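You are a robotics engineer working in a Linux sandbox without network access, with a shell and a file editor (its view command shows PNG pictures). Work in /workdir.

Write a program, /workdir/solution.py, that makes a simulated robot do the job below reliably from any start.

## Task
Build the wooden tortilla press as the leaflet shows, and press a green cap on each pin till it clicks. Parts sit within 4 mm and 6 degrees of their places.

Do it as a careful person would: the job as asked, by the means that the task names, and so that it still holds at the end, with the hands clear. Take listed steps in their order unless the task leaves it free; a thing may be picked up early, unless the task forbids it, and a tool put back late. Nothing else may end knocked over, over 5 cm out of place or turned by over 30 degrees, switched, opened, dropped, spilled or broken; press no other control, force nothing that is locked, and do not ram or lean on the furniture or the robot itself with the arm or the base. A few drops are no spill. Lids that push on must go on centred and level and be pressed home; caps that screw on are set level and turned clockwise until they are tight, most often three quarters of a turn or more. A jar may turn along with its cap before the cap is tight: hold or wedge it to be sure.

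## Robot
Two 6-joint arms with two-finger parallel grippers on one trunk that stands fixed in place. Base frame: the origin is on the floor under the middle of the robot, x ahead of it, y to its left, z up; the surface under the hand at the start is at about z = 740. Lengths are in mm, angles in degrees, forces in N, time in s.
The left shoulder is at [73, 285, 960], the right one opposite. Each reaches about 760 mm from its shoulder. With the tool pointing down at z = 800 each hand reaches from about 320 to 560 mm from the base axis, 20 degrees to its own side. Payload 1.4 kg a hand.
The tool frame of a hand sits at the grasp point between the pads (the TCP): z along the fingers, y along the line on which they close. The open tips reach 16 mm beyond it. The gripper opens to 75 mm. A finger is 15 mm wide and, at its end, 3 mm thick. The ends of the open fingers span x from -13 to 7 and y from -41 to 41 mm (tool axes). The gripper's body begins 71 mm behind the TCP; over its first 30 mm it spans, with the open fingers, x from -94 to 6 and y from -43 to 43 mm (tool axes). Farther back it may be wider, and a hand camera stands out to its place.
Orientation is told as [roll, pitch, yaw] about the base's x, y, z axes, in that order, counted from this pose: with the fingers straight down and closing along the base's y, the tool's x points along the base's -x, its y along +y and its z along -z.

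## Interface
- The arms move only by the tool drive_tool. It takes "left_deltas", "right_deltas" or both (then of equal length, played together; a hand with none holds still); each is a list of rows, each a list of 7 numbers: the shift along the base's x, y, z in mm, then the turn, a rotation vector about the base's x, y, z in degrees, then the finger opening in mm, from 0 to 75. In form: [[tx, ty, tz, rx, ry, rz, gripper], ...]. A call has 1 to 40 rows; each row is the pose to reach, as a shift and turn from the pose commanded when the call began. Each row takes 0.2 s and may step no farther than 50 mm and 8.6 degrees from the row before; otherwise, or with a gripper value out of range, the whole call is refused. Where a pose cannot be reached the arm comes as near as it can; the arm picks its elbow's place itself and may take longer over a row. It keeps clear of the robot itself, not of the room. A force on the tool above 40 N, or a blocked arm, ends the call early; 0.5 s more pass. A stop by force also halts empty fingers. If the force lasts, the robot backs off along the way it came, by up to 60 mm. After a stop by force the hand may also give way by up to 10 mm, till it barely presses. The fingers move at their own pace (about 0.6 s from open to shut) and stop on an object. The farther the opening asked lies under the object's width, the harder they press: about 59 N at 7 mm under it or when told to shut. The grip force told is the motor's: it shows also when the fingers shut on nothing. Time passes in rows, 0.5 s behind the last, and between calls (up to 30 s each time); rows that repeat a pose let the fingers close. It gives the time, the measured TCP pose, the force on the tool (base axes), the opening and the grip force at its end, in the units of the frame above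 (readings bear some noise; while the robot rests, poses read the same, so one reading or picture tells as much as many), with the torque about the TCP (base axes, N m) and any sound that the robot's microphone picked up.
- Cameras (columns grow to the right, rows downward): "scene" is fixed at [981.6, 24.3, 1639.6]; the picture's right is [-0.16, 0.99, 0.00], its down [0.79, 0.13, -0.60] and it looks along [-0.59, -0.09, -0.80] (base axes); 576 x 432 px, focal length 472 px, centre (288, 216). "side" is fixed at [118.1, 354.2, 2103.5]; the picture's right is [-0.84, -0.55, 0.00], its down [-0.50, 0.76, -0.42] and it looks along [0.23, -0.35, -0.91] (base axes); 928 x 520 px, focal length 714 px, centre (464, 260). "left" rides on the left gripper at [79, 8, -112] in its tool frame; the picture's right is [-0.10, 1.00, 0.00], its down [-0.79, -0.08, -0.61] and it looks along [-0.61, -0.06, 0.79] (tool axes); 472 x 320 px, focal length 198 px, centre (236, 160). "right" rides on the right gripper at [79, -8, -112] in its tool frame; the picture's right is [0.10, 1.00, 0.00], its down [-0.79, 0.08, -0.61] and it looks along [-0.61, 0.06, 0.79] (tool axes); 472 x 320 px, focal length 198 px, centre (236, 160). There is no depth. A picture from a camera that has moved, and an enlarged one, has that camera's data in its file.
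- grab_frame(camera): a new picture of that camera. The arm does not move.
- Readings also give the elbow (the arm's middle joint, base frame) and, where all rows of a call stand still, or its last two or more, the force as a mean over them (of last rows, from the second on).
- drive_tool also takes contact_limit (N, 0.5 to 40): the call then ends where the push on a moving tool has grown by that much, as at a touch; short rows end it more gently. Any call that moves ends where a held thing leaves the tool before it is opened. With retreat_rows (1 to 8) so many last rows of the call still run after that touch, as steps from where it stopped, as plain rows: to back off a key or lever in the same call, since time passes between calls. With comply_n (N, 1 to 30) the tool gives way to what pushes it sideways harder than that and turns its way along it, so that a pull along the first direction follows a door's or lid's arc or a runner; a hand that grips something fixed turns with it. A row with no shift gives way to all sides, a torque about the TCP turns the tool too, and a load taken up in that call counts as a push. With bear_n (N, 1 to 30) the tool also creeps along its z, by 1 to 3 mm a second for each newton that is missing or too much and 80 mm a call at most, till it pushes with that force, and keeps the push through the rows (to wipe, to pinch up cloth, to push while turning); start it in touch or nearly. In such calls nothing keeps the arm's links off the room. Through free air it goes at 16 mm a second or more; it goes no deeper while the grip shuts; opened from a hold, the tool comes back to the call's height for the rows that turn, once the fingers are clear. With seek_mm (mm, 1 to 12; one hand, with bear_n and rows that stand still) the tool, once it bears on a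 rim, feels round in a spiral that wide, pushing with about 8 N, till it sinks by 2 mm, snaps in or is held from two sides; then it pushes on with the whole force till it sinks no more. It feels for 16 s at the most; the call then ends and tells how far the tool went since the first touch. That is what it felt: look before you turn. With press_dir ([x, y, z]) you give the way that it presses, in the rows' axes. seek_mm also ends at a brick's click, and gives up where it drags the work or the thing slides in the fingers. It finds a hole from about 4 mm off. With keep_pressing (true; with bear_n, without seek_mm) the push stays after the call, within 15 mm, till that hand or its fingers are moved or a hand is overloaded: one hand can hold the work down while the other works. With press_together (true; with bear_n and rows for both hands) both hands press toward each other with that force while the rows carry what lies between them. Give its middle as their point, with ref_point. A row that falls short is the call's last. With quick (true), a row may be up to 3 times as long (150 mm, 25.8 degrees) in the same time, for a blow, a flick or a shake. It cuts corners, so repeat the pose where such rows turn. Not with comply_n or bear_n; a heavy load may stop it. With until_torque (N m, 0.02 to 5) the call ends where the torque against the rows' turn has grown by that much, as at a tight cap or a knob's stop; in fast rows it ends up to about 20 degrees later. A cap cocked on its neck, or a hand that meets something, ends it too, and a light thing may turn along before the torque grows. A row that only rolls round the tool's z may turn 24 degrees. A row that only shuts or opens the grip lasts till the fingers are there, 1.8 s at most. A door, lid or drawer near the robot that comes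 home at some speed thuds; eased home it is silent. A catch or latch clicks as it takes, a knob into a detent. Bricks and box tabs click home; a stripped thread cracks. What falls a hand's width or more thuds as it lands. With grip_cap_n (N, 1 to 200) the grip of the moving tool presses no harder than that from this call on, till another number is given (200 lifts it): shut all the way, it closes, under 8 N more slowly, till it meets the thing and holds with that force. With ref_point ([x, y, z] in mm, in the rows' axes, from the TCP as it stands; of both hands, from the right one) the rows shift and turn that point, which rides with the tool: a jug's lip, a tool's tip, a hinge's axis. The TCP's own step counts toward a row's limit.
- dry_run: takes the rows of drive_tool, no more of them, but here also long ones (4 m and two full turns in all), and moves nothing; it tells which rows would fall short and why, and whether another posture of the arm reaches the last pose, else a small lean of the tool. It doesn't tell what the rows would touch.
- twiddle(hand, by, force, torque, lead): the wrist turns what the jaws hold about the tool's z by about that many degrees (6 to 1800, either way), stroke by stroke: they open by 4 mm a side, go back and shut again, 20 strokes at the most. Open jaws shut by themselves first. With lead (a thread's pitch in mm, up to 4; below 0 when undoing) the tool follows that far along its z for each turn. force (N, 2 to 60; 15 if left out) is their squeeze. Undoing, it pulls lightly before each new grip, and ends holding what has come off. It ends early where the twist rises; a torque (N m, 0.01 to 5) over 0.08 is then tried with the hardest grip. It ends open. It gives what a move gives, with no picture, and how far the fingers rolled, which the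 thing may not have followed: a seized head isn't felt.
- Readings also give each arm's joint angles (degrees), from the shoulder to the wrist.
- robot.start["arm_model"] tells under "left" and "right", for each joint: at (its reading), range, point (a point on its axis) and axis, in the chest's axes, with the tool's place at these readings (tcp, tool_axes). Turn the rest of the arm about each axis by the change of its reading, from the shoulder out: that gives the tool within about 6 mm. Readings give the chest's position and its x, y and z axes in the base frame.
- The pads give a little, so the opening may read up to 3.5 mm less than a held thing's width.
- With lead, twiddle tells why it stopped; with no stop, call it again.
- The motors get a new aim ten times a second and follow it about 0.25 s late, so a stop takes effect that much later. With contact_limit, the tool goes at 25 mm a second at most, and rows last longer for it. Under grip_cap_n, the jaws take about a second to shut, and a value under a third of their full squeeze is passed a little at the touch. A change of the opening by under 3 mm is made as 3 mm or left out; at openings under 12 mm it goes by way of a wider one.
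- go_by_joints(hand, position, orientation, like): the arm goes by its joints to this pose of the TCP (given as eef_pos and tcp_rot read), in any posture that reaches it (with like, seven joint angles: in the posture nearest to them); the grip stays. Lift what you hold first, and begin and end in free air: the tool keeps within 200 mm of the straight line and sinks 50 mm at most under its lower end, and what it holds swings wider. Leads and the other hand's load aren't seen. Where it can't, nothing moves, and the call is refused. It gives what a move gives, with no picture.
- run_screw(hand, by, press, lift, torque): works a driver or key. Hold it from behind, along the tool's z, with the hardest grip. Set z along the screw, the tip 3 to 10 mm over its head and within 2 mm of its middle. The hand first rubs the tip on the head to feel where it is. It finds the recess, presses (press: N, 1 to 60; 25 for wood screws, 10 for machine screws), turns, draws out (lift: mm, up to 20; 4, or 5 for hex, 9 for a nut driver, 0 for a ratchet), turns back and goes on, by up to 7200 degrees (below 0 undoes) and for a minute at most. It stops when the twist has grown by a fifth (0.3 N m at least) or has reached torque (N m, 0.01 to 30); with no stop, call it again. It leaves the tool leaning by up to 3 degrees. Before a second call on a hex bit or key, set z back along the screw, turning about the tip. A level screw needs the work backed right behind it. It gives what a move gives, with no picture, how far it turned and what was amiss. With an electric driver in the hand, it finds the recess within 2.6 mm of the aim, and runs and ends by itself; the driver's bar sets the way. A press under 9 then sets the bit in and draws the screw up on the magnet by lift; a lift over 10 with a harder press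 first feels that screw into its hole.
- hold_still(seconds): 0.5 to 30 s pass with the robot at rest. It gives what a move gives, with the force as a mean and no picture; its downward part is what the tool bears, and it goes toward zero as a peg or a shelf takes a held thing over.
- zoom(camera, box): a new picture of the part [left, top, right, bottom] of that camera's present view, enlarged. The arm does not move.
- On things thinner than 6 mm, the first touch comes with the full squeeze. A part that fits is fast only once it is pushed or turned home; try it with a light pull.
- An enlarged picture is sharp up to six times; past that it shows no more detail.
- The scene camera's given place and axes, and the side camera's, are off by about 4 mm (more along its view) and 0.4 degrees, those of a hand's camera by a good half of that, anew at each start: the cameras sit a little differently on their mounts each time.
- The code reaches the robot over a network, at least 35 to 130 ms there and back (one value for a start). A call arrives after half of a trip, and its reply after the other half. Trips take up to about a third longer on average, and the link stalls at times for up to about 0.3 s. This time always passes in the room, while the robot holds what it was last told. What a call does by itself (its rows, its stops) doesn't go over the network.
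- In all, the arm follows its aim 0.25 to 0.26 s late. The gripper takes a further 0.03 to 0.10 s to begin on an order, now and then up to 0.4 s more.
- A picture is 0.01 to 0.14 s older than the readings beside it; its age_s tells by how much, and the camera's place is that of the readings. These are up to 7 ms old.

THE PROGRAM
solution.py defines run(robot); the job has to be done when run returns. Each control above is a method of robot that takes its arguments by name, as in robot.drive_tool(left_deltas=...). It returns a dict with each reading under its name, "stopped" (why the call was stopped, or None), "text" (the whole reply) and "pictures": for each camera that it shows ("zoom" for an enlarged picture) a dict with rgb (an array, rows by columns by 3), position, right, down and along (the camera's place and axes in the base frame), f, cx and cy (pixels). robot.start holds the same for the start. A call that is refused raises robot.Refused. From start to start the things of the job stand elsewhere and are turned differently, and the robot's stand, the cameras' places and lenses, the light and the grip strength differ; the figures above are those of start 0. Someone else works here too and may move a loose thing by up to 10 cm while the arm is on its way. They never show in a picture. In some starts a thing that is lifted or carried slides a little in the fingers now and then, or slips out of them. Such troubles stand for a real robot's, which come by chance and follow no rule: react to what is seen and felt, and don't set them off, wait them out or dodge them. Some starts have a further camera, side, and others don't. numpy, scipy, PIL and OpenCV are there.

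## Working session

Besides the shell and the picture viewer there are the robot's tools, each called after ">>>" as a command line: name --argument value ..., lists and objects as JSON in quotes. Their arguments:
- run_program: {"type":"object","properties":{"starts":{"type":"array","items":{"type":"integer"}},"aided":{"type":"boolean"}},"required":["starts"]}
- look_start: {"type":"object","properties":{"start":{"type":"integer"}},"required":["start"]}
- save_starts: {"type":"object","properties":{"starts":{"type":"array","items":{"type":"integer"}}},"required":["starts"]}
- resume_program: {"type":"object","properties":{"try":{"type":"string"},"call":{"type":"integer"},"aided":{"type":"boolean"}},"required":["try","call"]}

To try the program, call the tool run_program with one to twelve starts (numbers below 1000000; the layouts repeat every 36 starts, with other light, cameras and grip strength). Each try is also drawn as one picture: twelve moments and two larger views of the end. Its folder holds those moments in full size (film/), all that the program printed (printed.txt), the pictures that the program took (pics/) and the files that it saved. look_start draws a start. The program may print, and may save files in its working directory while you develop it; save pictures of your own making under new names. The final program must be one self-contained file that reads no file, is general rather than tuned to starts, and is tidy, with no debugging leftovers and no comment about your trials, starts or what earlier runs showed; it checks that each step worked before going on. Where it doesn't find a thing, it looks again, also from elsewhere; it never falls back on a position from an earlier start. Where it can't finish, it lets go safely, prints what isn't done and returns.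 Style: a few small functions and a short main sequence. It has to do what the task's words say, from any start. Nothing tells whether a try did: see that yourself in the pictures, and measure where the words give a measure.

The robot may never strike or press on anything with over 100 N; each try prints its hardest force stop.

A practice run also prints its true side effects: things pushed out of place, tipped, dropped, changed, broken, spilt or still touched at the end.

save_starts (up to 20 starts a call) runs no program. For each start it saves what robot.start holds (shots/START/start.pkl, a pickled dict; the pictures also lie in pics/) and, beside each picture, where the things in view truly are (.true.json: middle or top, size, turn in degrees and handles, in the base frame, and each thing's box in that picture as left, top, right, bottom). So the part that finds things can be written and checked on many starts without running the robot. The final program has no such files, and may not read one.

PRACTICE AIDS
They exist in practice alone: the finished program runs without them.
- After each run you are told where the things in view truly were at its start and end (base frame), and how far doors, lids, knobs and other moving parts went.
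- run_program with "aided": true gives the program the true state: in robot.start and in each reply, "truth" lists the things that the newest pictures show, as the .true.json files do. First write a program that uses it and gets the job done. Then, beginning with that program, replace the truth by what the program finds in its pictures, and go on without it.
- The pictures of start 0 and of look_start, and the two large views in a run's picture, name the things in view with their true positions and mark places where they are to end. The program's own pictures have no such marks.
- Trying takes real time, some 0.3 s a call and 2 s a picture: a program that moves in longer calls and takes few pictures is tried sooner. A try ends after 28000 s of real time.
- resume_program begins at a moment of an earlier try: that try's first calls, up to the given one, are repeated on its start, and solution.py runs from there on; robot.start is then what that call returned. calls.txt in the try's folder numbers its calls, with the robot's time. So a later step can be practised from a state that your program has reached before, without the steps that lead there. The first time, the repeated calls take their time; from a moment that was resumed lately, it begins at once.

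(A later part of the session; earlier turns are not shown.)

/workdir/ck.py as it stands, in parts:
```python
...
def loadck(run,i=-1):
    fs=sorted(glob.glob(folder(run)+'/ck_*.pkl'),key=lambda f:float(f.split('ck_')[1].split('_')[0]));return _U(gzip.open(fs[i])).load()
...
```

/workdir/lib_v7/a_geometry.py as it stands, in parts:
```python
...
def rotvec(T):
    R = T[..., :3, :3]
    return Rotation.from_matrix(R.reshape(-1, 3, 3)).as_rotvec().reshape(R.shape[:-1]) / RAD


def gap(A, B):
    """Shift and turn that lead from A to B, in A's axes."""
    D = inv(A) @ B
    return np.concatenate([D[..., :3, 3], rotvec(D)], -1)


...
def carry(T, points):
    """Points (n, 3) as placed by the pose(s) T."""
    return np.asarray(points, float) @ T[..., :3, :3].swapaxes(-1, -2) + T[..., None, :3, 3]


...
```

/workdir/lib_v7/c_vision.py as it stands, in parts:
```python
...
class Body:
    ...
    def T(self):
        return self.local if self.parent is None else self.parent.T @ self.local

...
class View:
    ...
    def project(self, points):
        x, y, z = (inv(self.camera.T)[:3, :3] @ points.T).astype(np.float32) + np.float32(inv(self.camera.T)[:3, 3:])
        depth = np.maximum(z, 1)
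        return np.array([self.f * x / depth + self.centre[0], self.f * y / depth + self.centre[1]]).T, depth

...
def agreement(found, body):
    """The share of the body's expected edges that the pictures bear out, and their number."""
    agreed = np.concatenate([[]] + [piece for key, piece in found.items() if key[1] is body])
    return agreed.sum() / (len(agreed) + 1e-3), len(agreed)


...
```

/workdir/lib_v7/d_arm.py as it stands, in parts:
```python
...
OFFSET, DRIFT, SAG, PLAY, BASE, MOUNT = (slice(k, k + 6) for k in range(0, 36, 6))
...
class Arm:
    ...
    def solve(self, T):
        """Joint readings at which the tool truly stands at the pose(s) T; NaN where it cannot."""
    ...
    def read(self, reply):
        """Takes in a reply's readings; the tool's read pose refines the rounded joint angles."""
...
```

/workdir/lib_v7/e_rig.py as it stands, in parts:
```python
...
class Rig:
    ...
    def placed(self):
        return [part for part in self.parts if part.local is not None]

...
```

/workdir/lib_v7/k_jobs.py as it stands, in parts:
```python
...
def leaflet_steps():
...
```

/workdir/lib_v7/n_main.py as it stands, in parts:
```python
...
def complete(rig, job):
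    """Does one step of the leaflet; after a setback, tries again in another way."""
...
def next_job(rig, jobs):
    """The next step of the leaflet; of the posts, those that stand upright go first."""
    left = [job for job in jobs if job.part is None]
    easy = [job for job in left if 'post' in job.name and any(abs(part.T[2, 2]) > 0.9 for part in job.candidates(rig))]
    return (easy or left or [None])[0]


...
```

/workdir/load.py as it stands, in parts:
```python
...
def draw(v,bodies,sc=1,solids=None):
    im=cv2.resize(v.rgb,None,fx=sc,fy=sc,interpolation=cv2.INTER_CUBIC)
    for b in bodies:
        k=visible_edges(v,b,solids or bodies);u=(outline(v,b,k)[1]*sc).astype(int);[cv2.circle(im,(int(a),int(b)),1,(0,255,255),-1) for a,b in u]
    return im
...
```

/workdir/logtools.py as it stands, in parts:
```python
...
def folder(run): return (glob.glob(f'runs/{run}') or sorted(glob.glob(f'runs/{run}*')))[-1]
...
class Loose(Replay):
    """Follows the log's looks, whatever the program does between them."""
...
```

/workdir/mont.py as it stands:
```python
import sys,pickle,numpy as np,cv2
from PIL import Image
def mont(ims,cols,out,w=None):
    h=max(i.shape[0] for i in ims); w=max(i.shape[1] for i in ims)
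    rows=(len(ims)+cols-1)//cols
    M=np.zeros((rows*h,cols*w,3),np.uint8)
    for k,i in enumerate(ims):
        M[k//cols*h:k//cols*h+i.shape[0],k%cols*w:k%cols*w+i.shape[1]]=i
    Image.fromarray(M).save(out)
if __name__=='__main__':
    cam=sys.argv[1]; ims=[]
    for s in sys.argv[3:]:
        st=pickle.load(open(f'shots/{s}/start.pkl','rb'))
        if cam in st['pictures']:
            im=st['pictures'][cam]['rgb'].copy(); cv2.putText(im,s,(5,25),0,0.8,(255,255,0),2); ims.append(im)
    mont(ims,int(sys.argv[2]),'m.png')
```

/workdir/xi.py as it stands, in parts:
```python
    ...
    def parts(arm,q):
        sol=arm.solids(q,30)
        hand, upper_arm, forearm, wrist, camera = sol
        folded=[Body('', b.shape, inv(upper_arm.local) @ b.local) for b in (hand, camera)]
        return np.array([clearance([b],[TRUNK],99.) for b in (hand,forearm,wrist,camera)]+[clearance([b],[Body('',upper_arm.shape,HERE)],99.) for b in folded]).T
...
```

```bash
cd /workdir && cat t49.py ck.py devlog.py xe.py xn.py; cat lib/g_look.py lib/h_find.py
```

```text
# replay from a checkpoint with overlays:  t49.py run ck_index upto show_calls
exec(open('ck.py').read())
run=sys.argv[1];rig=loadck(run,int(sys.argv[2]));R=rig.robot=Loose(run,int(sys.argv[3]));R.rig=rig;R.i=rig.calls
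show=[int(x) for x in sys.argv[4].split(',')];ims=[]
for a in rig.arms: a.adrift=False
_note=note
def note(*a): _note(R.i,*a)
_obs=observe
def observe(rig,views,parts=()):
    f=_obs(rig,views,parts)
    th=R.L[R.i-1][2].get('truth');th=th['things'] if isinstance(th,dict) else th
    if parts and th:
      for p in parts:
        t=min((t for t in th if 'centre' in t),key=lambda t:norm(t['centre']-p.T[:3,3]));bed=[t for t in th if t['name']=='press bed']
        if bed: print('   est',carry(inv(rig.stage.T),[p.T[:3,3]])[0],'true',np.array(t['centre'])-bed[0]['centre']+(0,0,14),rotvec(p.T@inv(pose(turn=rotvec(p.T)*0)))*0 if 0 else p.T[:3,0]/RAD,t['yaw'],t['tilt'],[(round(float(x.mean()),2),len(x)) for k,x in f.items() if k[1] is p])
    if R.i in show: ims.extend(draw(v,[rig.stage,*parts],2,[rig.stage]+rig.placed()) for v in views)
    return f
jobs=leaflet_steps()
for j,o in zip(jobs,rig.jobs): j.part=o.part
try: complete(rig,next_job(rig,jobs))
except EndOfLog as e: print(e)
if ims: cv2.imwrite('m.png',np.vstack([np.hstack([cv2.resize(i,(700,480),interpolation=cv2.INTER_AREA) for i in (ims+[ims[0]*0])[k:k+2]]) for k in range(0,len(ims),2)])[...,::-1])
exec(open('load.py').read())
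import gzip
_G=globals()
class _U(pickle.Unpickler):
    def persistent_load(s,n): return _G.get(n)
def loadck(run,i=-1):
    fs=sorted(glob.glob(folder(run)+'/ck_*.pkl'),key=lambda f:float(f.split('ck_')[1].split('_')[0]));return _U(gzip.open(fs[i])).load()
def commanded(rig,arm,k):
    D=np.array(k[arm.name+'_deltas']);C=arm.ideal_tool(arm.aim);return pose(C[:3,3]+D[:,:3])@pose(turn=D[:,3:6])@pose(turn=rotvec(C))
import pickle as _pickle,sys as _sys,types as _types,os as _os,copy as _copy
class _Logged:
    def __init__(s,r):
        s._r=r;s.start=r.start;s.Refused=r.Refused;s._f=open('log.pkl','wb');_pickle.dump(s._pack(r.start),s._f);s.calls=0
    def _pack(s,d):
        d=dict(d)
        if d.get('pictures'): d['pictures']={k:dict(p,rgb=None) for k,p in d['pictures'].items()}
        return d
    def __getattr__(s,n):
        def call(**k):
            s.calls+=1;_calls[0]=s.calls
            try: r=getattr(s._r,n)(**k)
            except s._r.Refused as e:
                _pickle.dump((n,k,str(e)),s._f);s._f.flush();raise
            _pickle.dump((n,k,s._pack(r)),s._f);s._f.flush();return r
        return call
_notes=[None];_calls=[0]
def note(*a):
    if _notes[0] is None: _notes[0]=open(globals().get('NOTES','notes.txt'),'w')
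    with np.printoptions(precision=1,suppress=True,linewidth=250): print(_calls[0],*[round(float(x),2) if isinstance(x,(float,np.floating)) else x for x in a],file=_notes[0],flush=True)
_G=globals()
class _P(_pickle.Pickler):
    def persistent_id(s,o):
        if isinstance(o,type) and _G.get(o.__name__) is o and o.__name__ in('Rig','Arm','Body','Part','Shape','Job','View'): return o.__name__
        if isinstance(o,_Logged) or type(o).__name__=='Replay': return 'None'
    def reducer_override(s,o):
        if type(o).__name__ in('Rig','Arm','Body','Part','Shape','Job','View'): return object.__new__,(type(o),),o.__dict__
        return NotImplemented
class _U(_pickle.Unpickler):
    def persistent_load(s,n): return _G.get(n)
def _key(r): return '%.1f_%.1f_%.1f'%(r['time'],r['left_eef_pos'][0],r['right_eef_pos'][0])
def checkpoint(rig,tag):
    if type(rig.robot).__name__=='Replay': rig.robot.hold_still(seconds=.5);return
    r=rig.robot.hold_still(seconds=.5);rig.calls=rig.robot.calls
    lenses=rig.lenses;rig.lenses={k:dict(p,rgb=np.zeros(p['rgb'].shape,np.uint8)[:,:,:1]) for k,p in lenses.items()}
    import gzip
    with gzip.open(f'ck_{_key(r)}.pkl','wb') as f: _P(f).dump(rig)
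    rig.lenses=lenses;note('CHECKPOINT',tag,r['time'])
def resume(robot):
    import glob,gzip
    if robot.start['time']<.3: return None
    rig=_U(gzip.open(min(sorted(glob.glob('/workdir/runs/*/ck_*.pkl'))[::-1],key=lambda f:np.abs(np.array(f.split('ck_')[1][:-4].split('_'),float)-np.array(_key(robot.start).split('_'),float))@(5,1,1)))).load();rig.robot=robot;robot.calls=_calls[0]=rig.calls
    for p,q in zip(rig.parts,make_parts()): p.__dict__.update({k:v for k,v in q.__dict__.items() if k not in('local','cov','parent','hunches','unsure','fitted')})
    for p in rig.parts: p.__dict__.setdefault('unsure',False);p.__dict__.setdefault('hunches',[]);p.__dict__.setdefault('fitted',any(j.part is p for j in rig.jobs))
    rig.__dict__.setdefault('keep_out',[])
    for a in rig.arms: a.__dict__.setdefault('adrift',False)
    rig.table,rig.laundry=rig.furniture=[Body('',Shape(b,pitch=999),rig.furniture[0].T) for b in([TABLE],LAUNDRY)]
    jobs=leaflet_steps()
    for j in jobs: j.part=next(o.part for o in rig.jobs if o.place==j.place)
    rig.jobs=jobs
    return rig
_run=run
def run(robot): _run(robot if type(robot).__name__=='Replay' else _Logged(robot))
def run(robot):
    rig=resume(robot)
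    try:
        if rig is None:
            rig=Rig(robot);rig.jobs=leaflet_steps();find_stage(rig)
        while job:=next_job(rig,rig.jobs):
            complete(rig,job);checkpoint(rig,job.name)
    except (Setback,robot.Refused) as e: print('GAVE UP',e);note('GAVE UP',e)
    tidy_up(rig,([j for j in rig.jobs if not j.part] or rig.jobs)[0]);note('END')
_run0=run
def run(robot):
    robot.start['pictures'].pop('side',None)
    _run0(robot)
# ---------------------------------------------------------------- looking

def take_bearings(rig, views):
    """Places a camera whose pose is still doubtful by the bed and the board."""
    camera, solids = views[0].camera, [rig.stage] + rig.placed()
    start, doubt = camera.local, camera.cov
    swivel(views[0], [rig.stage])
    camera.cov = spread(np.sqrt(np.diag(doubt)[:3]) + 5, 1)
    fit(views[:1], [rig.stage], [camera], solids)
    camera.cov = spread(3, 0.5)
    share, count = agreement(fit(views, [rig.stage], [camera], solids, (0.5, 0.1)), rig.stage)
    if share > 0.55 and count > 100:
        camera.cov = inv(inv(camera.cov) + inv(doubt))
        return True
    camera.local, camera.cov = start, doubt
    return False


def observe(rig, views, parts=()):
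    """Fits the cameras and the given parts to the views; returns the agreement for each view and body."""
    cameras = list(dict.fromkeys([view.camera for view in views] + [part.parent for part in parts if part.parent]))
    found = fit(views, [rig.stage, *parts], cameras + list(parts), [rig.stage] + rig.placed())
    for arm in rig.arms:
        if arm.camera in cameras:
            arm.learn()
    for camera in rig.fixed:
        if camera in cameras:
            camera.cov = camera.cov + spread(0.1, 0.01)
    return found


def sight(rig, camera, points):
    """The share of the points that the camera can see now."""
    view = View(rig.lenses[camera.name], camera)
    solids = [rig.stage] + rig.placed() + rig.blockers(camera)
    return np.mean(view.holds(*view.project(points)) & (first_hit(camera.T[:3, 3], points, solids, 1) > 0.97))


def fixed_views(rig, point, span):
    """Enlarged views of the point from those fixed cameras that see it."""
    around = point + grid((-20, 20), (-20, 20), (10, 30))
    return [rig.snap(camera, point, span) for camera in rig.fixed if sight(rig, camera, around) > 0.4]


def vantage(rig, arm, point, distance, side=Z):
    """The cost and the posture from which the arm's camera sees the point best, from about that side."""
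    back = unit(side + RANDOM.normal(0, 0.5, (1500, 3)))
    right = unit(np.cross(back, RANDOM.normal(size=back.shape)))
    eyes = pose(point + back * distance * RANDOM.uniform(0.9, 1.2, (len(back), 1)))
    eyes[:, :3, :3] = np.stack([right, np.cross(right, back), -back], -1)
    postures = arm.solve(eyes @ spin(X, -17) @ inv(arm.mount))
    costs = strain(postures) + 4 * (1 - back @ unit(side)) + np.nan_to_num(norm(postures - arm.q, axis=1)) / 150
    best = np.argsort(costs)[:min(60, np.isfinite(costs).sum())]
    for k in best[room_along(rig, arm, postures[best]) > 25] if len(best) else ():
        if first_hit(eyes[k, :3, 3], point[None], rig.placed() + rig.other(arm).solids())[0] > 0.85:
            return costs[k], postures[k]
    return np.inf, None


def overview(rig, point, span, distance=340, side=Z, arms=None):
    """Views of the surroundings of a point from the better placed of the arms, fit to keep."""
    offers = [(*vantage(rig, arm, point, distance, side), arm) for arm in arms or rig.arms]
    _, posture, arm = min(offers, key=lambda offer: offer[0])
    if posture is None:
        return []
    try:
        travel(rig, arm, posture)
    except Setback:
        return []
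    views = [rig.snap(arm.camera), rig.snap(arm.camera, point, span)]
    if np.diag(arm.camera.cov)[3:].max() < 0.6:
        observe(rig, views)
    elif take_bearings(rig, views):
        arm.learn()
    else:
        return []
    for view in views:
        view.camera = Body(arm.name, None, arm.camera.T, arm.camera.cov)
    return views


# ---------------------------------------------------------------- finding things

WAYS = np.vstack([Z, spin(Z, np.arange(8) * 22.5)[:, :3, 0]])
CONVINCING, CERTAIN = 0.57, 0.7  # the merits from which a find counts, and from which it needs no second look
SIDES = Z, Z - X, Z + X, Z - Y, Z + Y
FLIPS = pose(turn=[0 * X, 180 * Z, 180 * Y, 180 * X])


def likeness(colours, hue):
    """How well colours match a hue, which is given by the logarithms of red and of blue over green."""
    logs = np.log(colours + 12)
    return np.exp(-0.5 * sum(((logs[..., k] - logs[..., 1] - mean) / width) ** 2 for k, (mean, width) in zip((0, 2), hue)))


def clue_maps(view, known, hue, blur):
    """For each pixel, how clearly an unexplained edge runs by along each of the WAYS, and how well the hue fits."""
    unexplained = np.ones(view.size[::-1], np.float32)
    for body in known:
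        _, pixels, _, normals, _, _ = outline(view, body, visible_edges(view, body, known, 3))
        lines = np.stack([pixels + normals[:, ::-1] * (-k, k) for k in (-2.5, 2.5)], 1)
        cv2.polylines(unexplained, list(np.int32(lines)), False, 0, 3)
    columns, rows = np.meshgrid(*(np.float32(np.arange(n) - c) for n, c in zip(view.size, view.centre)))
    normals = [(rows * z - view.f * y, view.f * x - columns * z) for x, y, z in (WAYS @ view.camera.T[:3, :3]).tolist()]
    maps = [edges - 0.7 * cv2.blur(edges, (int(12 * blur),) * 2) for edges in edge_maps(view, normals, blur, unexplained)]
    return np.dstack(maps + [likeness(view.image, hue)])


def free_depth(view, pixels, bodies):
    """How far the view reaches at each pixel before it meets one of the bodies."""
    blocks = grid(*(np.arange(2, n + 2, 4) for n in view.size))
    ends = carry(view.camera.T, np.c_[(blocks - view.centre) / view.f, np.ones(len(blocks))])
    depths = first_hit(view.camera.T[:3, 3], ends, bodies + view.blockers, 1).reshape(-1, (view.size[1] + 3) // 4)
    return depths[pixels[:, 0] // 4, pixels[:, 1] // 4]


def evidence(views, known, hue, cells, size):
    """For each cell of space, the mean clues from those views in which nothing hides it."""
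    total, count = np.zeros((len(cells), len(WAYS) + 1), np.float32), np.full((len(cells), 1), 0.5, np.float32)
    for view in views:
        pixels, depth = view.project(cells)
        seen = np.flatnonzero(view.holds(pixels, depth, 2))
        pixels = pixels[seen].astype(int)
        clear = depth[seen] < free_depth(view, pixels, known) + 2 * size
        if clear.any():
            maps = clue_maps(view, known, hue, 0.5 * size * view.f / np.median(depth[seen]))
            total[seen[clear]] += maps[pixels[clear, 1], pixels[clear, 0]]
            count[seen[clear]] += 1
    return total / count


def floor_under(points, bodies):
    """The height of the highest of the bodies at each point's place."""
    floor = np.full(len(points), -np.inf)
    for body in bodies:
        local = carry(inv(body.T), points)[:, :2]
        for low, high in body.shape.boxes:
            inside = ((local > low[:2]) & (local < high[:2])).all(1)
            floor[inside] = np.maximum(floor[inside], body.T[2, 3] + high[2])
    return floor


def sunk(shape, T, bodies, depth):
    return bool(clearance([Body('', shape, T[None])], bodies)[0] < -depth)


def candidates(views, known, thing, rests, places, size, most):
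    """The poses, among the resting poses at the places, that the views bear out best."""
    shape = thing.shape
    chosen = np.unique(np.c_[shape.points // (3 * size), shape.edge], axis=0, return_index=True)[1]
    chosen = chosen[::len(chosen) // 70 + 1]
    ways = np.abs(shape.along[chosen] @ rests[:, :3, :3].swapaxes(1, 2) @ WAYS.T).argmax(-1)
    ways = np.c_[ways, np.full((len(rests), len(shape.core)), len(WAYS))]
    points = np.round(carry(rests, np.vstack([shape.points[chosen], shape.core])) / size).astype(int)
    steps = np.round(places / size).astype(int)
    low, high = steps.min(0) + points.min((0, 1)), steps.max(0) + points.max((0, 1)) + 1
    cells = (np.indices(high - low).reshape(3, -1).T + low) * size
    clues, strides = evidence(views, known, thing.hue, cells, size).T.ravel(), np.cumprod([1, *(high - low)[:0:-1]])[::-1]
    starts, scores = (steps - low) @ strides, []
    for shifts in points @ strides + ways * len(cells):
        edges, hues = (sum(clues[starts + k] for k in some) / len(some) for some in np.split(shifts, [len(chosen)]))
        scores.append(edges * (hues + 0.1))
    scores = np.array(scores)
    found = []
    while len(found) < most and scores.max() > 0:
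        rest, place = np.unravel_index(scores.argmax(), scores.shape)
        T = moved(rests[rest], places[place])
        alike = np.sum(np.abs(np.sum(rests * rests[rest], 1)[:, :3]), 1) > 2.85
        near = (np.abs((places - places[place]) @ T[:3, :3]) < 2.2 * size + 0.15 * shape.half).all(1)
        scores[np.ix_(alike, near)] = -1
        found += [T] * (not sunk(shape, T, known, 5))
    return found


def hole_signs(view, body, solids):
    """Up to 1 for each of the body's holes that the view shows; below 0 where it shows a plain face instead."""
    marks, signs = body.shape.points[body.shape.flat], 0
    for side in np.unique(np.sign(marks[:, 0])):
        rim = marks[np.sign(marks[:, 0]) == side]
        points = carry(body.T, np.vstack([rim.mean(0) + size * (rim - rim.mean(0)) for size in (0.45, 1.6)]))
        pixels, depth = view.project(points)
        if view.holds(pixels, depth).all() and (first_hit(view.camera.T[:3, 3], points, solids + view.blockers, 0.3) > 1).all():
            inside, around = np.median(np.log(view.image[tuple(pixels[:, ::-1].astype(int).T)] + 12).reshape(2, -1, 3), 1)
            clearness = np.clip(np.sqrt(np.linalg.eigvalsh(np.cov(pixels.T))[0] + 1e-6) / 2 - 0.4, 0, 1)
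            signs += clearness * min(np.abs(inside - around).max() / 0.22 - 0.8, 1)
    return signs


def audition(views, known, part, T, leeway, loose=True):
    """Fits a copy of the part, starting from T; returns how well it does, and the copy."""
    axes = np.kron(np.eye(2), T[:3, :3])
    trial = Body(part.name, part.shape, T, axes.T @ leeway @ axes)
    share, count = agreement(fit(views, [trial], [trial], known + [trial], (1, 0.4, 0.15, 0.05)), trial)
    merit = share * count / (count + 20) + 0.15 * np.tanh(sum(hole_signs(view, trial, known + [trial]) for view in views))
    core, hues = carry(trial.T, part.shape.core), [0]
    for view in views:
        pixels, depth = view.project(core)
        seen = view.holds(pixels, depth) & (first_hit(view.camera.T[:3, 3], core, known + view.blockers, 1) > 1)
        hues.extend(likeness(view.image[tuple(pixels[seen, ::-1].astype(int).T)], part.hue))
    return merit * min(1, 0.5 + np.mean(hues)) * (not (loose and sunk(part.shape, moved(trial.T, 3 * Z), known, 3))), trial


def find(rig, part, views, middle, reach):
    """The likeliest pose of the part within reach of the middle, its merit, and its lead over the part turned round."""
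    known, size = [rig.stage] + [other for other in rig.placed() if other is not part], part.grain
    places = middle * (1, 1, 0) + grid(*(np.arange(-r, r, size) for r in reach), [0])
    places[:, 2] = floor_under(places, [rig.stage] + rig.furniture)
    places, trials = places[np.isfinite(places[:, 2])], [(0, Body(part.name, None, pose(middle)))]
    trials += [audition(views, known, part, T, spread(4, 4), loose=False) for T in part.hunches]
    for rests, leeway in ((part.rests, spread((size, size, 1), (1, 1, 8))), (part.leans, spread(6, 8))):
        turned = (spin(Z, np.arange(0, 360, part.yaw_step))[:, None] @ rests).reshape(-1, 4, 4)
        if len(places) and (rests is part.rests or best_of(trials)[0] < CERTAIN):
            guesses = candidates(views, known, part, turned, places, size, part.guesses)
            trials += [audition(views, known, part, T, leeway) for T in guesses]
            for changes, leaders in ((FLIPS[1::2], 5), (part.slides, 1), (FLIPS, 1)):
                starts = [trial.T for _, trial in sorted(trials, key=lambda trial: -trial[0])[:leaders]]
                trials += [audition(views, known, part, T @ change, leeway) for T in starts for change in changes]
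    merit, best = best_of(trials)
    rivals = [m for m, t in trials[-len(FLIPS):] if norm(carry(t.T - best.T, part.shape.hole)) > 10]
    note(part.name, np.array([t[0] for t in trials]), max(rivals, default=0))
    return best, merit, merit - max(rivals, default=0)


def best_of(trials):
    return max(trials, key=lambda trial: trial[0])


def locate(rig, part, middle, reach, views=(), sides=SIDES):
    """Looks for the part, in the views and then from one side after the other, till it is found."""
    views, focus, span = list(views), middle, 2 * min(*reach, 170) + 2 * part.shape.half.max()
    for side in [None] * bool(views) + list(sides):
        if side is not None:
            views += overview(rig, focus, span, max(200, 0.9 * span), side) + fixed_views(rig, focus, span)
        best, merit, lead = find(rig, part, views, middle, reach)
        if merit > CONVINCING:
            part.local, part.cov, part.unsure = best.local, best.cov, lead < 0.11 or merit < CERTAIN
            return
        if merit > 0.4:
            focus = best.T[:3, 3]


def make_sure(rig, part):
    """Looks at a part from close by, and for its hole from either end, till it is clear how it lies."""
    views, part.hunches = [], [part.T]
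    for T in part.T @ FLIPS:
        hole = carry(T, part.shape.hole)[0]
        views += overview(rig, hole, 130, 200, 1.1 * Z - T[:3, 0]) + fixed_views(rig, hole, 130)
        best, merit, lead = find(rig, part, views, part.T[:3, 3], (16, 16))
        if merit > CONVINCING and lead > 0.09:
            break
    part.local, part.cov, part.unsure = best.local if merit > CONVINCING else None, best.cov, False


def remeasure(rig, arm, part, doubt, point=None, hosts=()):
    """Measures the part anew from close by, with the parts that are to take it; tells whether it is there."""
    span, point = (60 + 2 * part.shape.half.max(), part.T[:3, 3]) if point is None else (110, point)
    views = [rig.snap(arm.camera), rig.snap(arm.camera, point, span)] + fixed_views(rig, point, span)
    before, part.cov = part.local, part.cov + doubt
    share, count = agreement(observe(rig, views, [part, *hosts]), part)
    note('  confirm', part.name, share, count, gap(before, part.local), np.sqrt(np.diag(part.cov)))
    hidden = count < 25 and arm.held is part
    if share < 0.72 and not hidden:
        trials = [(share, part.local)]
        while len(trials) < (12 if best_of(trials)[0] > 0.76 else 60):
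            step = RANDOM.multivariate_normal(np.zeros(6), (4 + len(trials) / 6) * doubt)
            part.local, part.cov = nudge(before, step), 3 * doubt
            share, count = agreement(fit(views, [part], [part], [rig.stage] + rig.placed()), part)
            trials.append((share * (count > 25), part.local))
        part.local, part.cov = best_of(trials)[1], doubt
        share, count = agreement(observe(rig, views, [part, *hosts]), part)
        note('  again', part.name, share, count, gap(before, part.local), np.array([t[0] for t in trials]))
    if share < 0.6 or count < 25:
        part.local, part.cov = before, doubt
    return hidden or part.local is not before


def confirm(rig, arm, part, *details):
    if not remeasure(rig, arm, part, *details):
        raise Setback(f'the {part.name} is not where it should be')
```

```bash
cd /workdir && cat load.py; cat > t70.py <<'E'
# replay a pick: where the part lies in the tool's frame along the approach:  t70.py run ck_index upto
exec(open('ck.py').read())
run=sys.argv[1];rig=loadck(run,int(sys.argv[2]));R=rig.robot=Loose(run,int(sys.argv[3]));R.rig=rig;R.i=rig.calls
np.set_printoptions(precision=1,suppress=True,linewidth=200)
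def note(*a): print(R.i,*a)
_glide=glide
def glide(rig,arm,target,*a,**k):
    print(R.i,'glide from',gap(target,arm.tool),'q',arm.q,'lean',arm.lean,'aim-q',arm.aim-arm.q,'to q',arm.solve(target),'cam sd',np.sqrt(np.diag(arm.camera.cov)))
    print('  part',rig.busy.T[:3,3],rotvec(rig.busy.T),'target',target[:3,3],target[:3,:3].T)
    _glide(rig,arm,target,*a,**k)
_conf=confirm
def confirm(rig,arm,part,*d):
    t=arm.tool;_conf(rig,arm,part,*d);print(R.i,'tool changed',gap(t,arm.tool))
jobs=leaflet_steps()
for j,o in zip(jobs,rig.jobs): j.part=o.part
try: complete(rig,next_job(rig,jobs))
except EndOfLog as e: print(e)
E
python3 t70.py 047_start79 0 168 2>&1 | cut -c1-330
```

```text
import sys,pickle,glob,json,time,os
for f in sorted(glob.glob('lib/[a-y]*.py'),key=lambda f:f.replace('b2_','c2_').replace('c_','c1_')): exec(compile(open(f).read(),f,'exec'))
from mont import mont
from logtools import *
np.set_printoptions(precision=2,suppress=True,linewidth=200)
def things(n):
    T={}
    for f in glob.glob(f'shots/{n%36}/pics/*.true.json'):
        for t in json.load(open(f))['things']: T[(t['name'],tuple(t.get('centre',t.get('top',[]))))]=t
    return list(T.values())
def draw(v,bodies,sc=1,solids=None):
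    im=cv2.resize(v.rgb,None,fx=sc,fy=sc,interpolation=cv2.INTER_CUBIC)
    for b in bodies:
        k=visible_edges(v,b,solids or bodies);u=(outline(v,b,k)[1]*sc).astype(int);[cv2.circle(im,(int(a),int(b)),1,(0,255,255),-1) for a,b in u]
    return im
class Stub:
    def __init__(s,n): s.start=pickle.load(open(f'shots/{n}/start.pkl','rb'))
def cached(run):
    rig,views=pickle.load(open(f'cache/{run}.pkl','rb'))
    for v in views: v.image=cv2.GaussianBlur(v.rgb.astype(np.float32),(0,0),.7)
    n=int(run.split('start')[1]);th=things(n);bed=np.array([t['centre'] for t in th if t['name']=='press bed'][0])-(0,0,14)
    for t in th: t['p']=carry(rig.stage.T,[np.array(t.get('centre',(0,0,0)))-bed])[0]
    return rig,views,th
RUNS=sorted(os.path.basename(f)[:-4] for f in glob.glob('cache/0*.pkl'))
def note(*a): print(*[round(float(x),2) if isinstance(x,(float,np.floating)) else x for x in a])
161 JOB short post (21.8, 112, 41.5) 0
161 plan short post 5.173849254279647 0 [(0, 0, 70), (2, 0, 70)] 16
166   confirm short post 0.7470702456647468 363 [-0.2 -0.   0.1  0.4  0.9 -1. ] [0.2 0.2 0.2 0.2 0.1 0.3]
166 tool changed [ 3.   4.2  1.7 -0.4 -0.  -0.2]
166 glide from [  5.4   1.3 -41.1  -0.6   0.9  -2.2] q [ 52.1  65.   50.5  32.2  36.3 -52.7] lean [ 1.  1. -1. -1. -1. -1.] aim-q [-0.4  1.1  0.4 -0.9 -0.4 -0.4] to q [ 55.7  69.3  46.5  27.5  37.2 -49.6] cam sd [0.6 0.7 0.6 0.2 0.2 0.1]
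  part [ 323.5 -262.6  789.9] [ -0.5   0.8 147.9] target [ 326.9 -256.8  810.6] [[ 0.3  0.4 -0.9]
 [ 0.8 -0.5  0. ]
 [-0.5 -0.7 -0.5]]
167 TEXT ['heard: thud, thud']
168 TEXT ['heard: thud, thud']
168   arrive [-0.5  0.  -0.4  0.1  0.1  0.4]
168
```

```bash
cd /workdir && cat lib/c_vision.py lib/b_shapes.py
```

```text
# ---------------------------------------------------------------- measuring in pictures

class Body:
    """A thing or a camera with its pose and that pose's covariance; a held thing rides on a hand's camera."""

    def __init__(self, name, shape=None, local=None, cov=None):
        self.name, self.shape, self.local, self.cov, self.parent = name, shape, local, cov, None

    @property
    def T(self):
        return self.local if self.parent is None else self.parent.T @ self.local

    def attach(self, parent):
        T = self.T
        self.parent, self.local = parent, T if parent is None else inv(parent.T) @ T


class View:
    """A picture, with the camera that took it and the solids that hid things from it then."""

    def __init__(self, picture, camera, blockers=()):
        self.camera, self.blockers, self.rgb = camera, list(blockers), picture['rgb']
        self.f, self.centre = picture['f'], np.array([picture['cx'], picture['cy']])
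        self.size = np.array(self.rgb.shape[1::-1])
        self.image = cv2.GaussianBlur(self.rgb.astype(np.float32), (0, 0), 0.7)

    def project(self, points):
        x, y, z = (inv(self.camera.T)[:3, :3] @ points.T).astype(np.float32) + np.float32(inv(self.camera.T)[:3, 3:])
        depth = np.maximum(z, 1)
        return np.array([self.f * x / depth + self.centre[0], self.f * y / depth + self.centre[1]]).T, depth

    def holds(self, pixels, depth, border=5):
        (u, v), (width, height) = pixels.T, self.size - border
        return (u > border) & (v > border) & (u < width) & (v < height) & (depth > 20)


def first_hit(eye, points, bodies, shrink=0.0):
    """For each ray from the eye, at which share of the way to its point it first meets one of the bodies."""
    share, ways = np.full(len(points), np.inf), unit(points - eye)
    for body in bodies:
        T = inv(body.T)
        start = T[:3, :3] @ eye + T[:3, 3]
        towards = (body.shape.middle - start) @ T[:3, :3]
        rays = np.flatnonzero((ways @ towards) ** 2 > towards @ towards - body.shape.half @ body.shape.half)
        if len(rays):
            slowness = 1 / (T[:3, :3] @ (points[rays] - eye).T + 1e-9)
            boxes = body.shape.boxes + np.array([[shrink], [-shrink]]) - start
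            a, b = (boxes[:, k].T[..., None] * slowness[:, None] for k in (0, 1))
            near, far = functools.reduce(np.maximum, np.minimum(a, b)), functools.reduce(np.minimum, np.maximum(a, b))
            share[rays] = np.minimum(share[rays], np.where((near < far) & (near > 0), near, np.inf).min(0))
    return share


def outline(view, body, chosen=slice(None)):
    """Where the body's rounded edges show: world points, pixels, depths, normals in the picture, blur in mm."""
    shape, T, camera = body.shape, body.T, view.camera.T
    points = carry(T, shape.points[chosen])
    along, outward = shape.along[chosen] @ T[:3, :3].T, shape.outward[chosen] @ T[:3, :3].T
    across = np.cross(along, unit(points - camera[:3, 3]))
    slant = norm(across, axis=1)
    across = unit(across)
    facing = np.sum(outward * np.cross(along, across), 1)
    crease = facing > shape.opening[chosen] + 1e-6
    side = np.where(np.sum(across * outward, 1, keepdims=True) < 0, -across, across)
    points = points + np.where(crease[:, None], outward, side) * shape.radius[chosen, None]
    shows = (facing >= -shape.opening[chosen]) & (slant > 0.2)
    return points, *view.project(points), unit(across @ camera[:3, :2]), crease * shape.radius[chosen] / 2, shows


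def visible_edges(view, body, solids, spacing=5):
    """Numbers of the body's edge points that the view shows, a few pixels apart."""
    points, pixels, depth, _, _, shows = outline(view, body)
    chosen = np.flatnonzero(shows & view.holds(pixels, depth))
    cell = (pixels[chosen] // spacing).astype(int) @ (1, 1000) + body.shape.edge[chosen] * 1000000
    chosen = chosen[np.unique(cell, return_index=True)[1]]
    return chosen[first_hit(view.camera.T[:3, 3], points[chosen], solids + view.blockers, 0.7) > 1]


def edge_peaks(view, pixels, normals, reach, most=6):
    """Offsets and strengths of the clearest changes of colour across each expected edge."""
    offsets = np.arange(-reach - 1, reach + 1.1, 0.5)
    line = pixels[:, None] + offsets[:, None] * normals[:, None] - 0.5
    beside = (normals[:, ::-1] * (-1.5, 1.5))[:, None]
    colours = sum(cv2.remap(view.image, np.float32(line + k * beside), None, cv2.INTER_LINEAR,
                            borderMode=cv2.BORDER_REPLICATE) for k in (-1, 0, 1)) / 3
    change = (colours[:, 2:] - colours[:, :-2]) / (cv2.blur(colours, (13, 1))[:, 1:-1] + 12)
    grey = change.mean(-1)
    strength = np.sqrt(grey ** 2 + 3 * ((change - grey[..., None]) ** 2).sum(-1))
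    before, here, after = strength[:, :-2], strength[:, 1:-1], strength[:, 2:]
    peak = np.where((here > before) & (here >= after) & (here > 0.025), here, 0)
    where = offsets[2:-2] + np.clip((before - after) / np.minimum(before - 2 * here + after, -1e-9), -2, 2) / 4
    best = np.argsort(-peak, 1)[:, :most]
    peak = np.take_along_axis(peak, best, 1)
    return np.take_along_axis(where, best, 1), peak / (peak + 0.12)


def measure(view, body, solids, free, prior, doubt):
    """The body's edge points in a view: how they move with the free poses, and where edges lie near them."""
    chosen = visible_edges(view, body, solids)
    if not len(chosen):
        return None
    points, pixels, depth, normals, blur, _ = outline(view, body, chosen)
    pull = np.c_[normals, -np.sum((pixels - view.centre) * normals, 1) / view.f] * (view.f / depth)[:, None]
    pull = pull @ view.camera.T[:3, :3].T
    slopes = np.zeros((len(chosen), len(free), 6))
    for mover, sign in ((body, 1), (body.parent, 1), (view.camera, -1)):
        if mover in free:
            R, origin = mover.T[:3, :3], mover.T[:3, 3]
            slopes[:, free.index(mover)] += sign * np.c_[pull @ R, np.cross(points - origin, pull) @ R * RAD]
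    slopes = slopes.reshape(len(chosen), -1)
    noise = np.hypot(0.6, (0.15 + blur) * view.f / depth)
    width = np.sqrt(np.sum(slopes @ prior * slopes, 1))
    offsets, strengths = edge_peaks(view, pixels, normals, int(np.clip(2.5 * np.median(np.hypot(noise, doubt * width)) + 1, 3, 40)))
    edge = body.shape.edge[chosen]
    weight = 1 / (1 + np.bincount(edge)[edge] / 6)
    return slopes, offsets, strengths, noise, width, weight


def fit(views, bodies, free, solids=None, doubts=(1, 0.3, 0.05)):
    """Adjusts the free poses till the bodies' edges lie on those in the views.

    Returns, for each view and body, how well each edge point agrees with the picture.
    """
    prior, starts = block_diag(*[b.cov for b in free]), [b.local for b in free]
    state = np.zeros(len(prior))
    for doubt in doubts:
        found = {(v, b): m for v in views for b in bodies
                 if (m := measure(v, b, solids or bodies, free, prior, doubt))}
        if not found:
            return {}
        slopes, offsets, strengths, noise, width, weight = map(np.concatenate, zip(*found.values()))
        step = np.zeros(len(prior))
        for share in np.linspace(doubt, doubt * 0.3, 8):
            sigma = np.hypot(noise, share * width)
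            votes = strengths * np.exp(-0.5 * ((offsets - (slopes @ step)[:, None]) / sigma[:, None]) ** 2)
            votes /= votes.sum(1, keepdims=True) + 0.08
            agreed = votes.sum(1)
            trust = weight / np.hypot(noise, share * width / 3) ** 2
            information = (slopes.T * (agreed * trust)) @ slopes + inv(prior)
            step = np.linalg.solve(information, slopes.T @ (trust * (votes * offsets).sum(1)) - inv(prior) @ state)
        state += step
        for body, start, change in zip(free, starts, state.reshape(-1, 6)):
            body.local = nudge(start, change)
    for k, body in enumerate(free):
        body.cov = inv(information)[6 * k:6 * k + 6, 6 * k:6 * k + 6]
    pieces = np.split(agreed, np.cumsum([len(m[0]) for m in found.values()])[:-1])
    return dict(zip(found, pieces))


def agreement(found, body):
    """The share of the body's expected edges that the pictures bear out, and their number."""
    agreed = np.concatenate([[]] + [piece for key, piece in found.items() if key[1] is body])
    return agreed.sum() / (len(agreed) + 1e-3), len(agreed)


# ---------------------------------------------------------------- searching in pictures

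def edge_maps(view, normals, blur, mask=1):
    """For each direction across an edge, how clearly such an edge passes near each pixel."""
    logs = np.log(view.image + 12)
    grey = logs.mean(-1, keepdims=True)
    logs = np.dstack([grey, (logs - grey) * 1.7])
    dx, dy = cv2.Sobel(logs, -1, 1, 0) / 4, cv2.Sobel(logs, -1, 0, 1) / 4
    xx, xy, yy = (np.einsum('ijk,ijk->ij', a, b) * mask for a, b in ((dx, dx), (dx, dy), (dy, dy)))
    maps = []
    for u, v in normals:
        lead = np.maximum((xx - yy) * (u * u - v * v) + 4 * xy * u * v, 0) / (u * u + v * v + 1e-6) / np.sqrt(xx + yy + 1e-6)
        clear = cv2.dilate(np.float32(lead / (lead + 0.1)), np.ones((2 * int(blur - 0.3) + 1,) * 2))
        maps.append(cv2.GaussianBlur(clear, (0, 0), 0.7 * blur))
    return maps


def swivel(view, bodies):
    """Turns the view's camera, within its doubt, to where the bodies' edges agree best with the picture."""
    found = [outline(view, body, visible_edges(view, body, bodies, 12)) for body in bodies]
    points, normals = (np.vstack([f[k] for f in found]) for k in (0, 3))
    if len(points) < 20:
        return
    local = carry(inv(view.camera.T), points)
    span = 2.5 * np.sqrt(np.diag(view.camera.cov)[3:] + np.diag(view.camera.cov)[:3].max() / (np.median(local[:, 2]) * RAD) ** 2)
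    pitch = 2.5 / view.f / RAD
    turns = grid(*(np.arange(-np.ceil(s / p), np.ceil(s / p) + 1) * p for s, p in zip(span, (pitch, pitch, 2.5 * pitch))))
    seen = np.float32(local) @ np.float32(pose(turn=turns)[:, :3, :3])
    pixels = np.clip(view.f * seen[..., :2] / seen[..., 2:] + view.centre, 0, view.size - 1).astype(int)
    direction = np.round(np.arctan2(normals[:, 1], normals[:, 0]) * 8 / np.pi).astype(int) % 8
    scores = np.array(edge_maps(view, spin(Z, np.arange(8) * 22.5)[:, :2, 0], 2))[direction, pixels[..., 1], pixels[..., 0]].mean(1)
    view.camera.local = view.camera.local @ pose(turn=turns[scores.argmax()])


# ---------------------------------------------------------------- shapes

class Shape:
    """Boxes that fill a thing, and points along the edges that a camera sees of it."""

    def __init__(self, boxes, edges=(), step=1.5, pitch=14):
        self.boxes = np.array(boxes, float)
        rows = [np.zeros((0, 12))]
        for number, (a, b, outward, radius, opening) in enumerate(edges):
            count = max(1, round(norm(b - a) / step))
            points = a + np.outer((np.arange(count) + .5) / count, b - a)
            rows.append(np.c_[points, np.tile(np.r_[unit(b - a), outward, radius, opening, number], (count, 1))])
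        rows = np.vstack(rows)
        self.points, self.along, self.outward = rows[:, :3], rows[:, 3:6], rows[:, 6:9]
        self.radius, self.opening, self.edge = rows[:, 9], rows[:, 10], rows[:, 11].astype(int)
        self.flat = ~self.outward.any(1) & (self.radius == 0)
        self.hole = self.points[self.flat].sum(0, keepdims=True) / max(1, self.flat.sum())
        self.core = self.boxes[0].mean(0) + np.ptp(self.boxes[0], axis=0) * grid(*[(-0.25, 0.25)] * 3)
        self.skin = np.unique(np.vstack([box_skin(*box, pitch) for box in self.boxes]), axis=0)
        self.middle, self.half = (self.skin.max(0) + self.skin.min(0)) / 2, np.ptp(self.skin, axis=0) / 2


def box_skin(low, high, pitch):
    points = grid(*(np.linspace(a, b, int(np.ceil((b - a) / pitch)) + 1) for a, b in zip(low, high)))
    return points[((points == low) | (points == high)).any(1)]


def prism(outline, axis, low, high, radius=0.0, ends=(0, 1)):
    """Rounded edges of a convex outline (counter-clockwise about the axis) drawn out from low to high."""
    up = np.eye(3)[axis]
    corners = np.roll(np.c_[np.zeros(len(outline)), outline], axis, 1)
    normals = unit(np.cross(np.roll(corners, -1, 0) - corners, up))
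    lines = [(c + low * up, c + high * up, m, n) for c, m, n in zip(corners, normals, np.roll(normals, 1, 0))]
    for end in ends:
        rim = corners + (low, high)[end] * up
        lines += [(a, b, n, (2 * end - 1) * up) for a, b, n in zip(rim, np.roll(rim, -1, 0), normals)]
    edges = []
    for a, b, m, n in lines:
        inset, trim = radius * (m + n) / (1 + m @ n), radius * unit(b - a)
        edges.append((a - inset + trim, b - inset - trim, unit(m + n), radius, norm(m - n) / 2))
    return edges


def rectangle(low, high):
    return np.array([low[:2], (high[0], low[1]), high[:2], (low[0], high[1])], float)


def block(low, high, radius=0.0, ends=(0, 1)):
    return prism(rectangle(low, high), 2, low[2], high[2], radius, ends)


def polygon(radius, sides):
    angles = (np.arange(sides) + .5) * 2 * np.pi / sides
    return radius * np.c_[np.cos(angles), np.sin(angles)]


def mark(outline, axis, centre):
    """A flat outline on a face: the rim of a hole, or a print."""
    corners = np.roll(np.c_[np.zeros(len(outline)), outline], axis, 1) + centre
    return [(a, b, np.zeros(3), 0, 0) for a, b in zip(corners, np.roll(corners, -1, 0))]


def bore(half, y, z, radius=4.7):
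    return [edge for x in (-half, half) for edge in mark(polygon(radius, 12), 0, (x, y, z))]


def rod(start, end, radius):
    return [(start * X, end * X, np.zeros(3), side * radius, 0) for side in (-1, 1)]


def stage_shape():
    """The work board with its rack, stops and pin rests, and the press bed on it."""
    bed, plank = ((-80, -140, 0), (80, 140, 28)), ((-230, -400, -12), (100, 400, 0))
    blocks = [((27, -390, 0), (63, -175, 13.8)), ((81, -60, 0), (91, 60, 9.6)), ((-91, -60, 0), (-81, 60, 9.6)),
              ((-30, 141, 0), (30, 151, 9.6)), ((-30, -151, 0), (30, -141, 9.6))]
    rests = [((-33, y - 10, 0), (-27, y + 10, 6)) for y in (-210, -280)]
    edges = block(*bed, 1) + block(*plank, 1) + [edge for box in blocks for edge in block(*box, 0.2, ends=[1])]
    edges += mark(polygon(68, 48), 2, (0, 0, 28))
    for x, y in grid((-21.8, 21.8), (-112, 112)):
        edges += mark(rectangle((-7.3, -11.3), (7.3, 11.3)), 2, (x, y, 28))
    for y in (-200, -255, -310, -365):
        edges += mark(rectangle((-7.8, -11.8), (7.8, 11.8)), 2, (45, y, 13.8))
    return Shape([bed, plank] + blocks + rests, edges, 2)


def leaflet_shape():
    face = (-151, -210, -3), (151, 210, 0)
    return Shape([face], block(*face, ends=[1]), 4, 40)


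def post_shape(height):
    top, shoulder = height / 2, 23.8 - height / 2
    body, tenon = ((-6.9, -15.85, shoulder), (6.9, 15.85, top)), ((-6.9, -10.75, -top), (6.9, 10.75, shoulder))
    flush = lambda edge: edge[0][2] < shoulder + 1 and abs(edge[0][1] - edge[1][1]) > 20
    edges = [edge for edge in block(*body, 0.7) if not flush(edge)] + block(*tenon, 0.7, ends=[0])
    return Shape([body, tenon], edges + bore(6.9, 0, top - 17.5))


def lid_shape():
    plate, batten = ((-80, -80, 0), (80, 80, 21.5)), ((-13.9, -72, 21.5), (13.9, 126.7, 46))
    return Shape([plate, batten], block(*plate, 3) + block(*batten, 0.5) + bore(13.9, 112, 33.6))


def lever_shape():
    box = (-14, -138.5, -12), (14, 138.5, 12)
    return Shape([box], block(*box, 2.2) + bore(14, -123.5, 0))


def pin_shape():
    edges = prism(polygon(10.9, 8), 0, -44, -28, 0.8) + rod(-27, 39, 3.85) + mark(polygon(2.2, 8), 0, (44, 0, 0))
    return Shape([((-44, -9, -9), (-28, 9, 9)), ((-28, -3.5, -3.5), (44, 3.5, 3.5))], edges, 1)


def cap_shape():
    edges = prism(polygon(10.9, 8), 0, -9.3, 9.3, 0.6) + mark(polygon(4.4, 12), 0, (-9.3, 0, 0))
    return Shape([((-9.3, -9, -9), (9.3, 9, 9))], edges, 1)
```

```bash
cd /workdir && cat > t71.py <<'E'
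# replay a pick and draw the modelled fingers over the hand's picture:  t71.py run ck_index upto
exec(open('ck.py').read())
run=sys.argv[1];rig=loadck(run,int(sys.argv[2]));R=rig.robot=Loose(run,int(sys.argv[3]));R.rig=rig;R.i=rig.calls
def note(*a): pass
_obs=observe
def observe(rig,views,parts=()):
    f=_obs(rig,views,parts)
    arm=[a for a in rig.arms if a.camera is views[0].camera][0]
    print(R.i,'mount',arm.errors[MOUNT],np.sqrt(np.diag(arm.cov))[MOUNT],'width',arm.width)
    v=views[1];im=draw(v,list(parts),2,[rig.stage]+rig.placed())
    for s in(-1,1):
        pts=np.array([(7,s*arm.width/2,z) for z in np.linspace(-50,16,30)]+[(x,s*arm.width/2,16) for x in np.linspace(-7,7,8)])
        for a,b in v.project(carry(arm.tool,pts))[0]*2: cv2.circle(im,(int(a),int(b)),2,(255,0,0),-1)
    cv2.imwrite('m.png',im[...,::-1])
    return f
jobs=leaflet_steps()
for j,o in zip(jobs,rig.jobs): j.part=o.part
try: complete(rig,next_job(rig,jobs))
except EndOfLog as e: print(e)
k=R.L[166][1];print(np.array(k['left_deltas']).round(1));print(R.L[166][2]['text'])
E
python3 t71.py 047_start79 0 168 2>&1 | cut -c1-200
```

```text
166 mount [ 2.28  1.29 -1.7   0.12  0.21  0.08] [0.83 1.09 0.99 0.15 0.2  0.24] width 27.1
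168
[[ -4.8  -6.8   1.1   0.3  -0.2   0.   27. ]
 [ -6.2  -9.5  -0.6   0.2  -0.4   0.   27. ]
 [ -8.6 -12.9  -2.2   0.   -0.5  -0.1  27. ]
 [-11.  -16.3  -3.8  -0.2  -0.6  -0.3  27. ]
 [-13.4 -19.7  -5.4  -0.3  -0.7  -0.5  27. ]
 [-15.9 -23.1  -6.9  -0.5  -0.8  -0.6  27. ]
 [-18.3 -26.5  -8.5  -0.7  -0.9  -0.8  27. ]
 [-20.7 -29.8 -10.1  -0.9  -1.   -1.   27. ]
 [-23.1 -33.2 -11.7  -1.1  -1.1  -1.1  27. ]
 [-25.5 -36.6 -13.3  -1.3  -1.1  -1.3  27. ]
 [-26.5 -38.  -13.9  -1.4  -1.2  -1.4  27. ]]
time: 239.1
left_eef_pos: [310.1, -267.9, 821.5]
left_tcp_rot: [3.9, -60.8, -126.0]
left_force: [-6.1, 8.9, 2.0]
left_moment: [0.01, 0.09, -0.04]
left_width: 27.1
left_finger_force: 0.2
left_joint angles: [55.8, 69.4, 0.0, 46.4, 27.8, 37.2, -49.4]
left_elbow: [210.0, 78.9, 1053.0]
right_eef_pos: [293.0, -408.5, 1038.8]
right_tcp_rot: [0.1, -19.7, -24.7]
right_force: [2.8, 0.3, 1.9]
right_moment: [-0.06, -0.02, -0.04]
right_width: 44.2
right_finger_force: 0.1
right_joint angles: [-25.0, -10.4, 0.0, 100.4, 70.3, 89.8, -0.3]
right_elbow: [35.0, -288.1, 1220.0]
left joints allow a turn about the tool's z of: [70.0, -30.0]
chest position: [0.1, 0.1, 960.1]
chest axes: [[1.0, 0.0, 0.0], [0.0, 1.0, 0.0], [0.0, 0.0, 1.0]]
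heard: thud, thud
```

View /workdir/m.png

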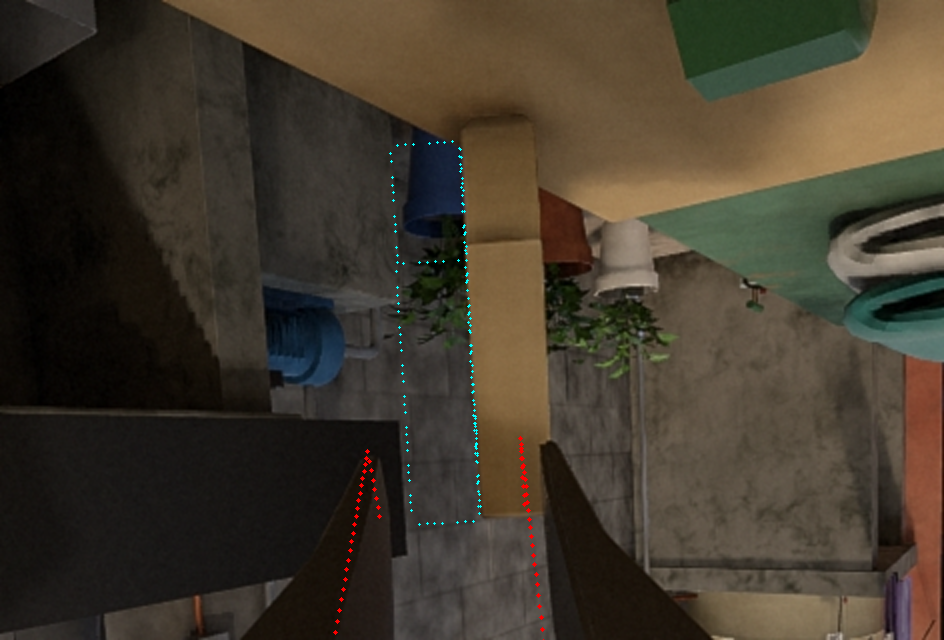

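```bash
cd /workdir && cat > t72.py <<'E'
# per-camera agreement in all remeasures of replays from checkpoints:  t72.py run
exec(open('ck.py').read())
run=sys.argv[1];out=[]
def note(*a): pass
_obs=observe
def observe(rig,views,parts=()):
    arms=[a for a in rig.arms if a.camera is views[0].camera]
    if not(parts and arms): return _obs(rig,views,parts)
    arm=arms[0];t=arm.camera.T;cov=arm.camera.cov;p=parts[0];mount=arm.errors[MOUNT].copy()
    f=_obs(rig,views,parts)
    hand=agreement({k:x for k,x in f.items() if k[0].camera is arm.camera},p);st=agreement({k:x for k,x in f.items() if k[0].camera is arm.camera},rig.stage)
    g=gap(t,arm.camera.T)
    out.append(dict(run=run,i=R.i,part=p.name,held=arm.held is p,all=agreement(f,p),hand=hand,stage=st,g=g,maha=float(np.sqrt(g@inv(cov)@g)),sd=np.sqrt(np.diag(cov)),arm=arm.name,mount=mount,
                    view=(views[0].rgb,views[0].f,views[0].centre,inv(arm.camera.T)@arm.tool,arm.width) if not arm.held else None))
    return f
n=len(glob.glob(folder(run)+'/ck_*.pkl'));R=Loose(run)
for c in range(n-1):
    rig=loadck(run,c);rig.robot=R;R.rig=rig;R.i=rig.calls;R.upto=loadck(run,c+1).calls
    for a in rig.arms: a.adrift=False
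    jobs=leaflet_steps()
    for j in jobs: j.part=next(o.part for o in rig.jobs if o.place==j.place)
    try: complete(rig,next_job(rig,jobs))
    except (EndOfLog,Exception) as e: print(run,c,R.i,R.upto,repr(e)[:80])
pickle.dump(out,open(f'/tmp/t72_{run}.pkl','wb'))
E
export OMP_NUM_THREADS=1 OPENBLAS_NUM_THREADS=1; time (printf '%s\n' 047_start90 047_start91 047_start97 047_start112 047_start122 | xargs -P2 -I{} timeout 280 python3 t72.py {} 2>&1 | tail -30)
```

```text
short post: the short post is not where it should be
047_start97 0 157 155 EndOfLog('diverged 157')
047_start97 2 267 267 EndOfLog('diverged at 267: hold_still vs zoom')
lever: the lever does not go in
lever: the lever is not where it should be
047_start97 5 523 521 EndOfLog('diverged 523')
lid: the lid does not go in
cap: the cap is not where it should be
047_start112 8 657 655 IndexError('list index out of range')
real	1m3.528s
user	1m45.507s
sys	0m1.669s
```

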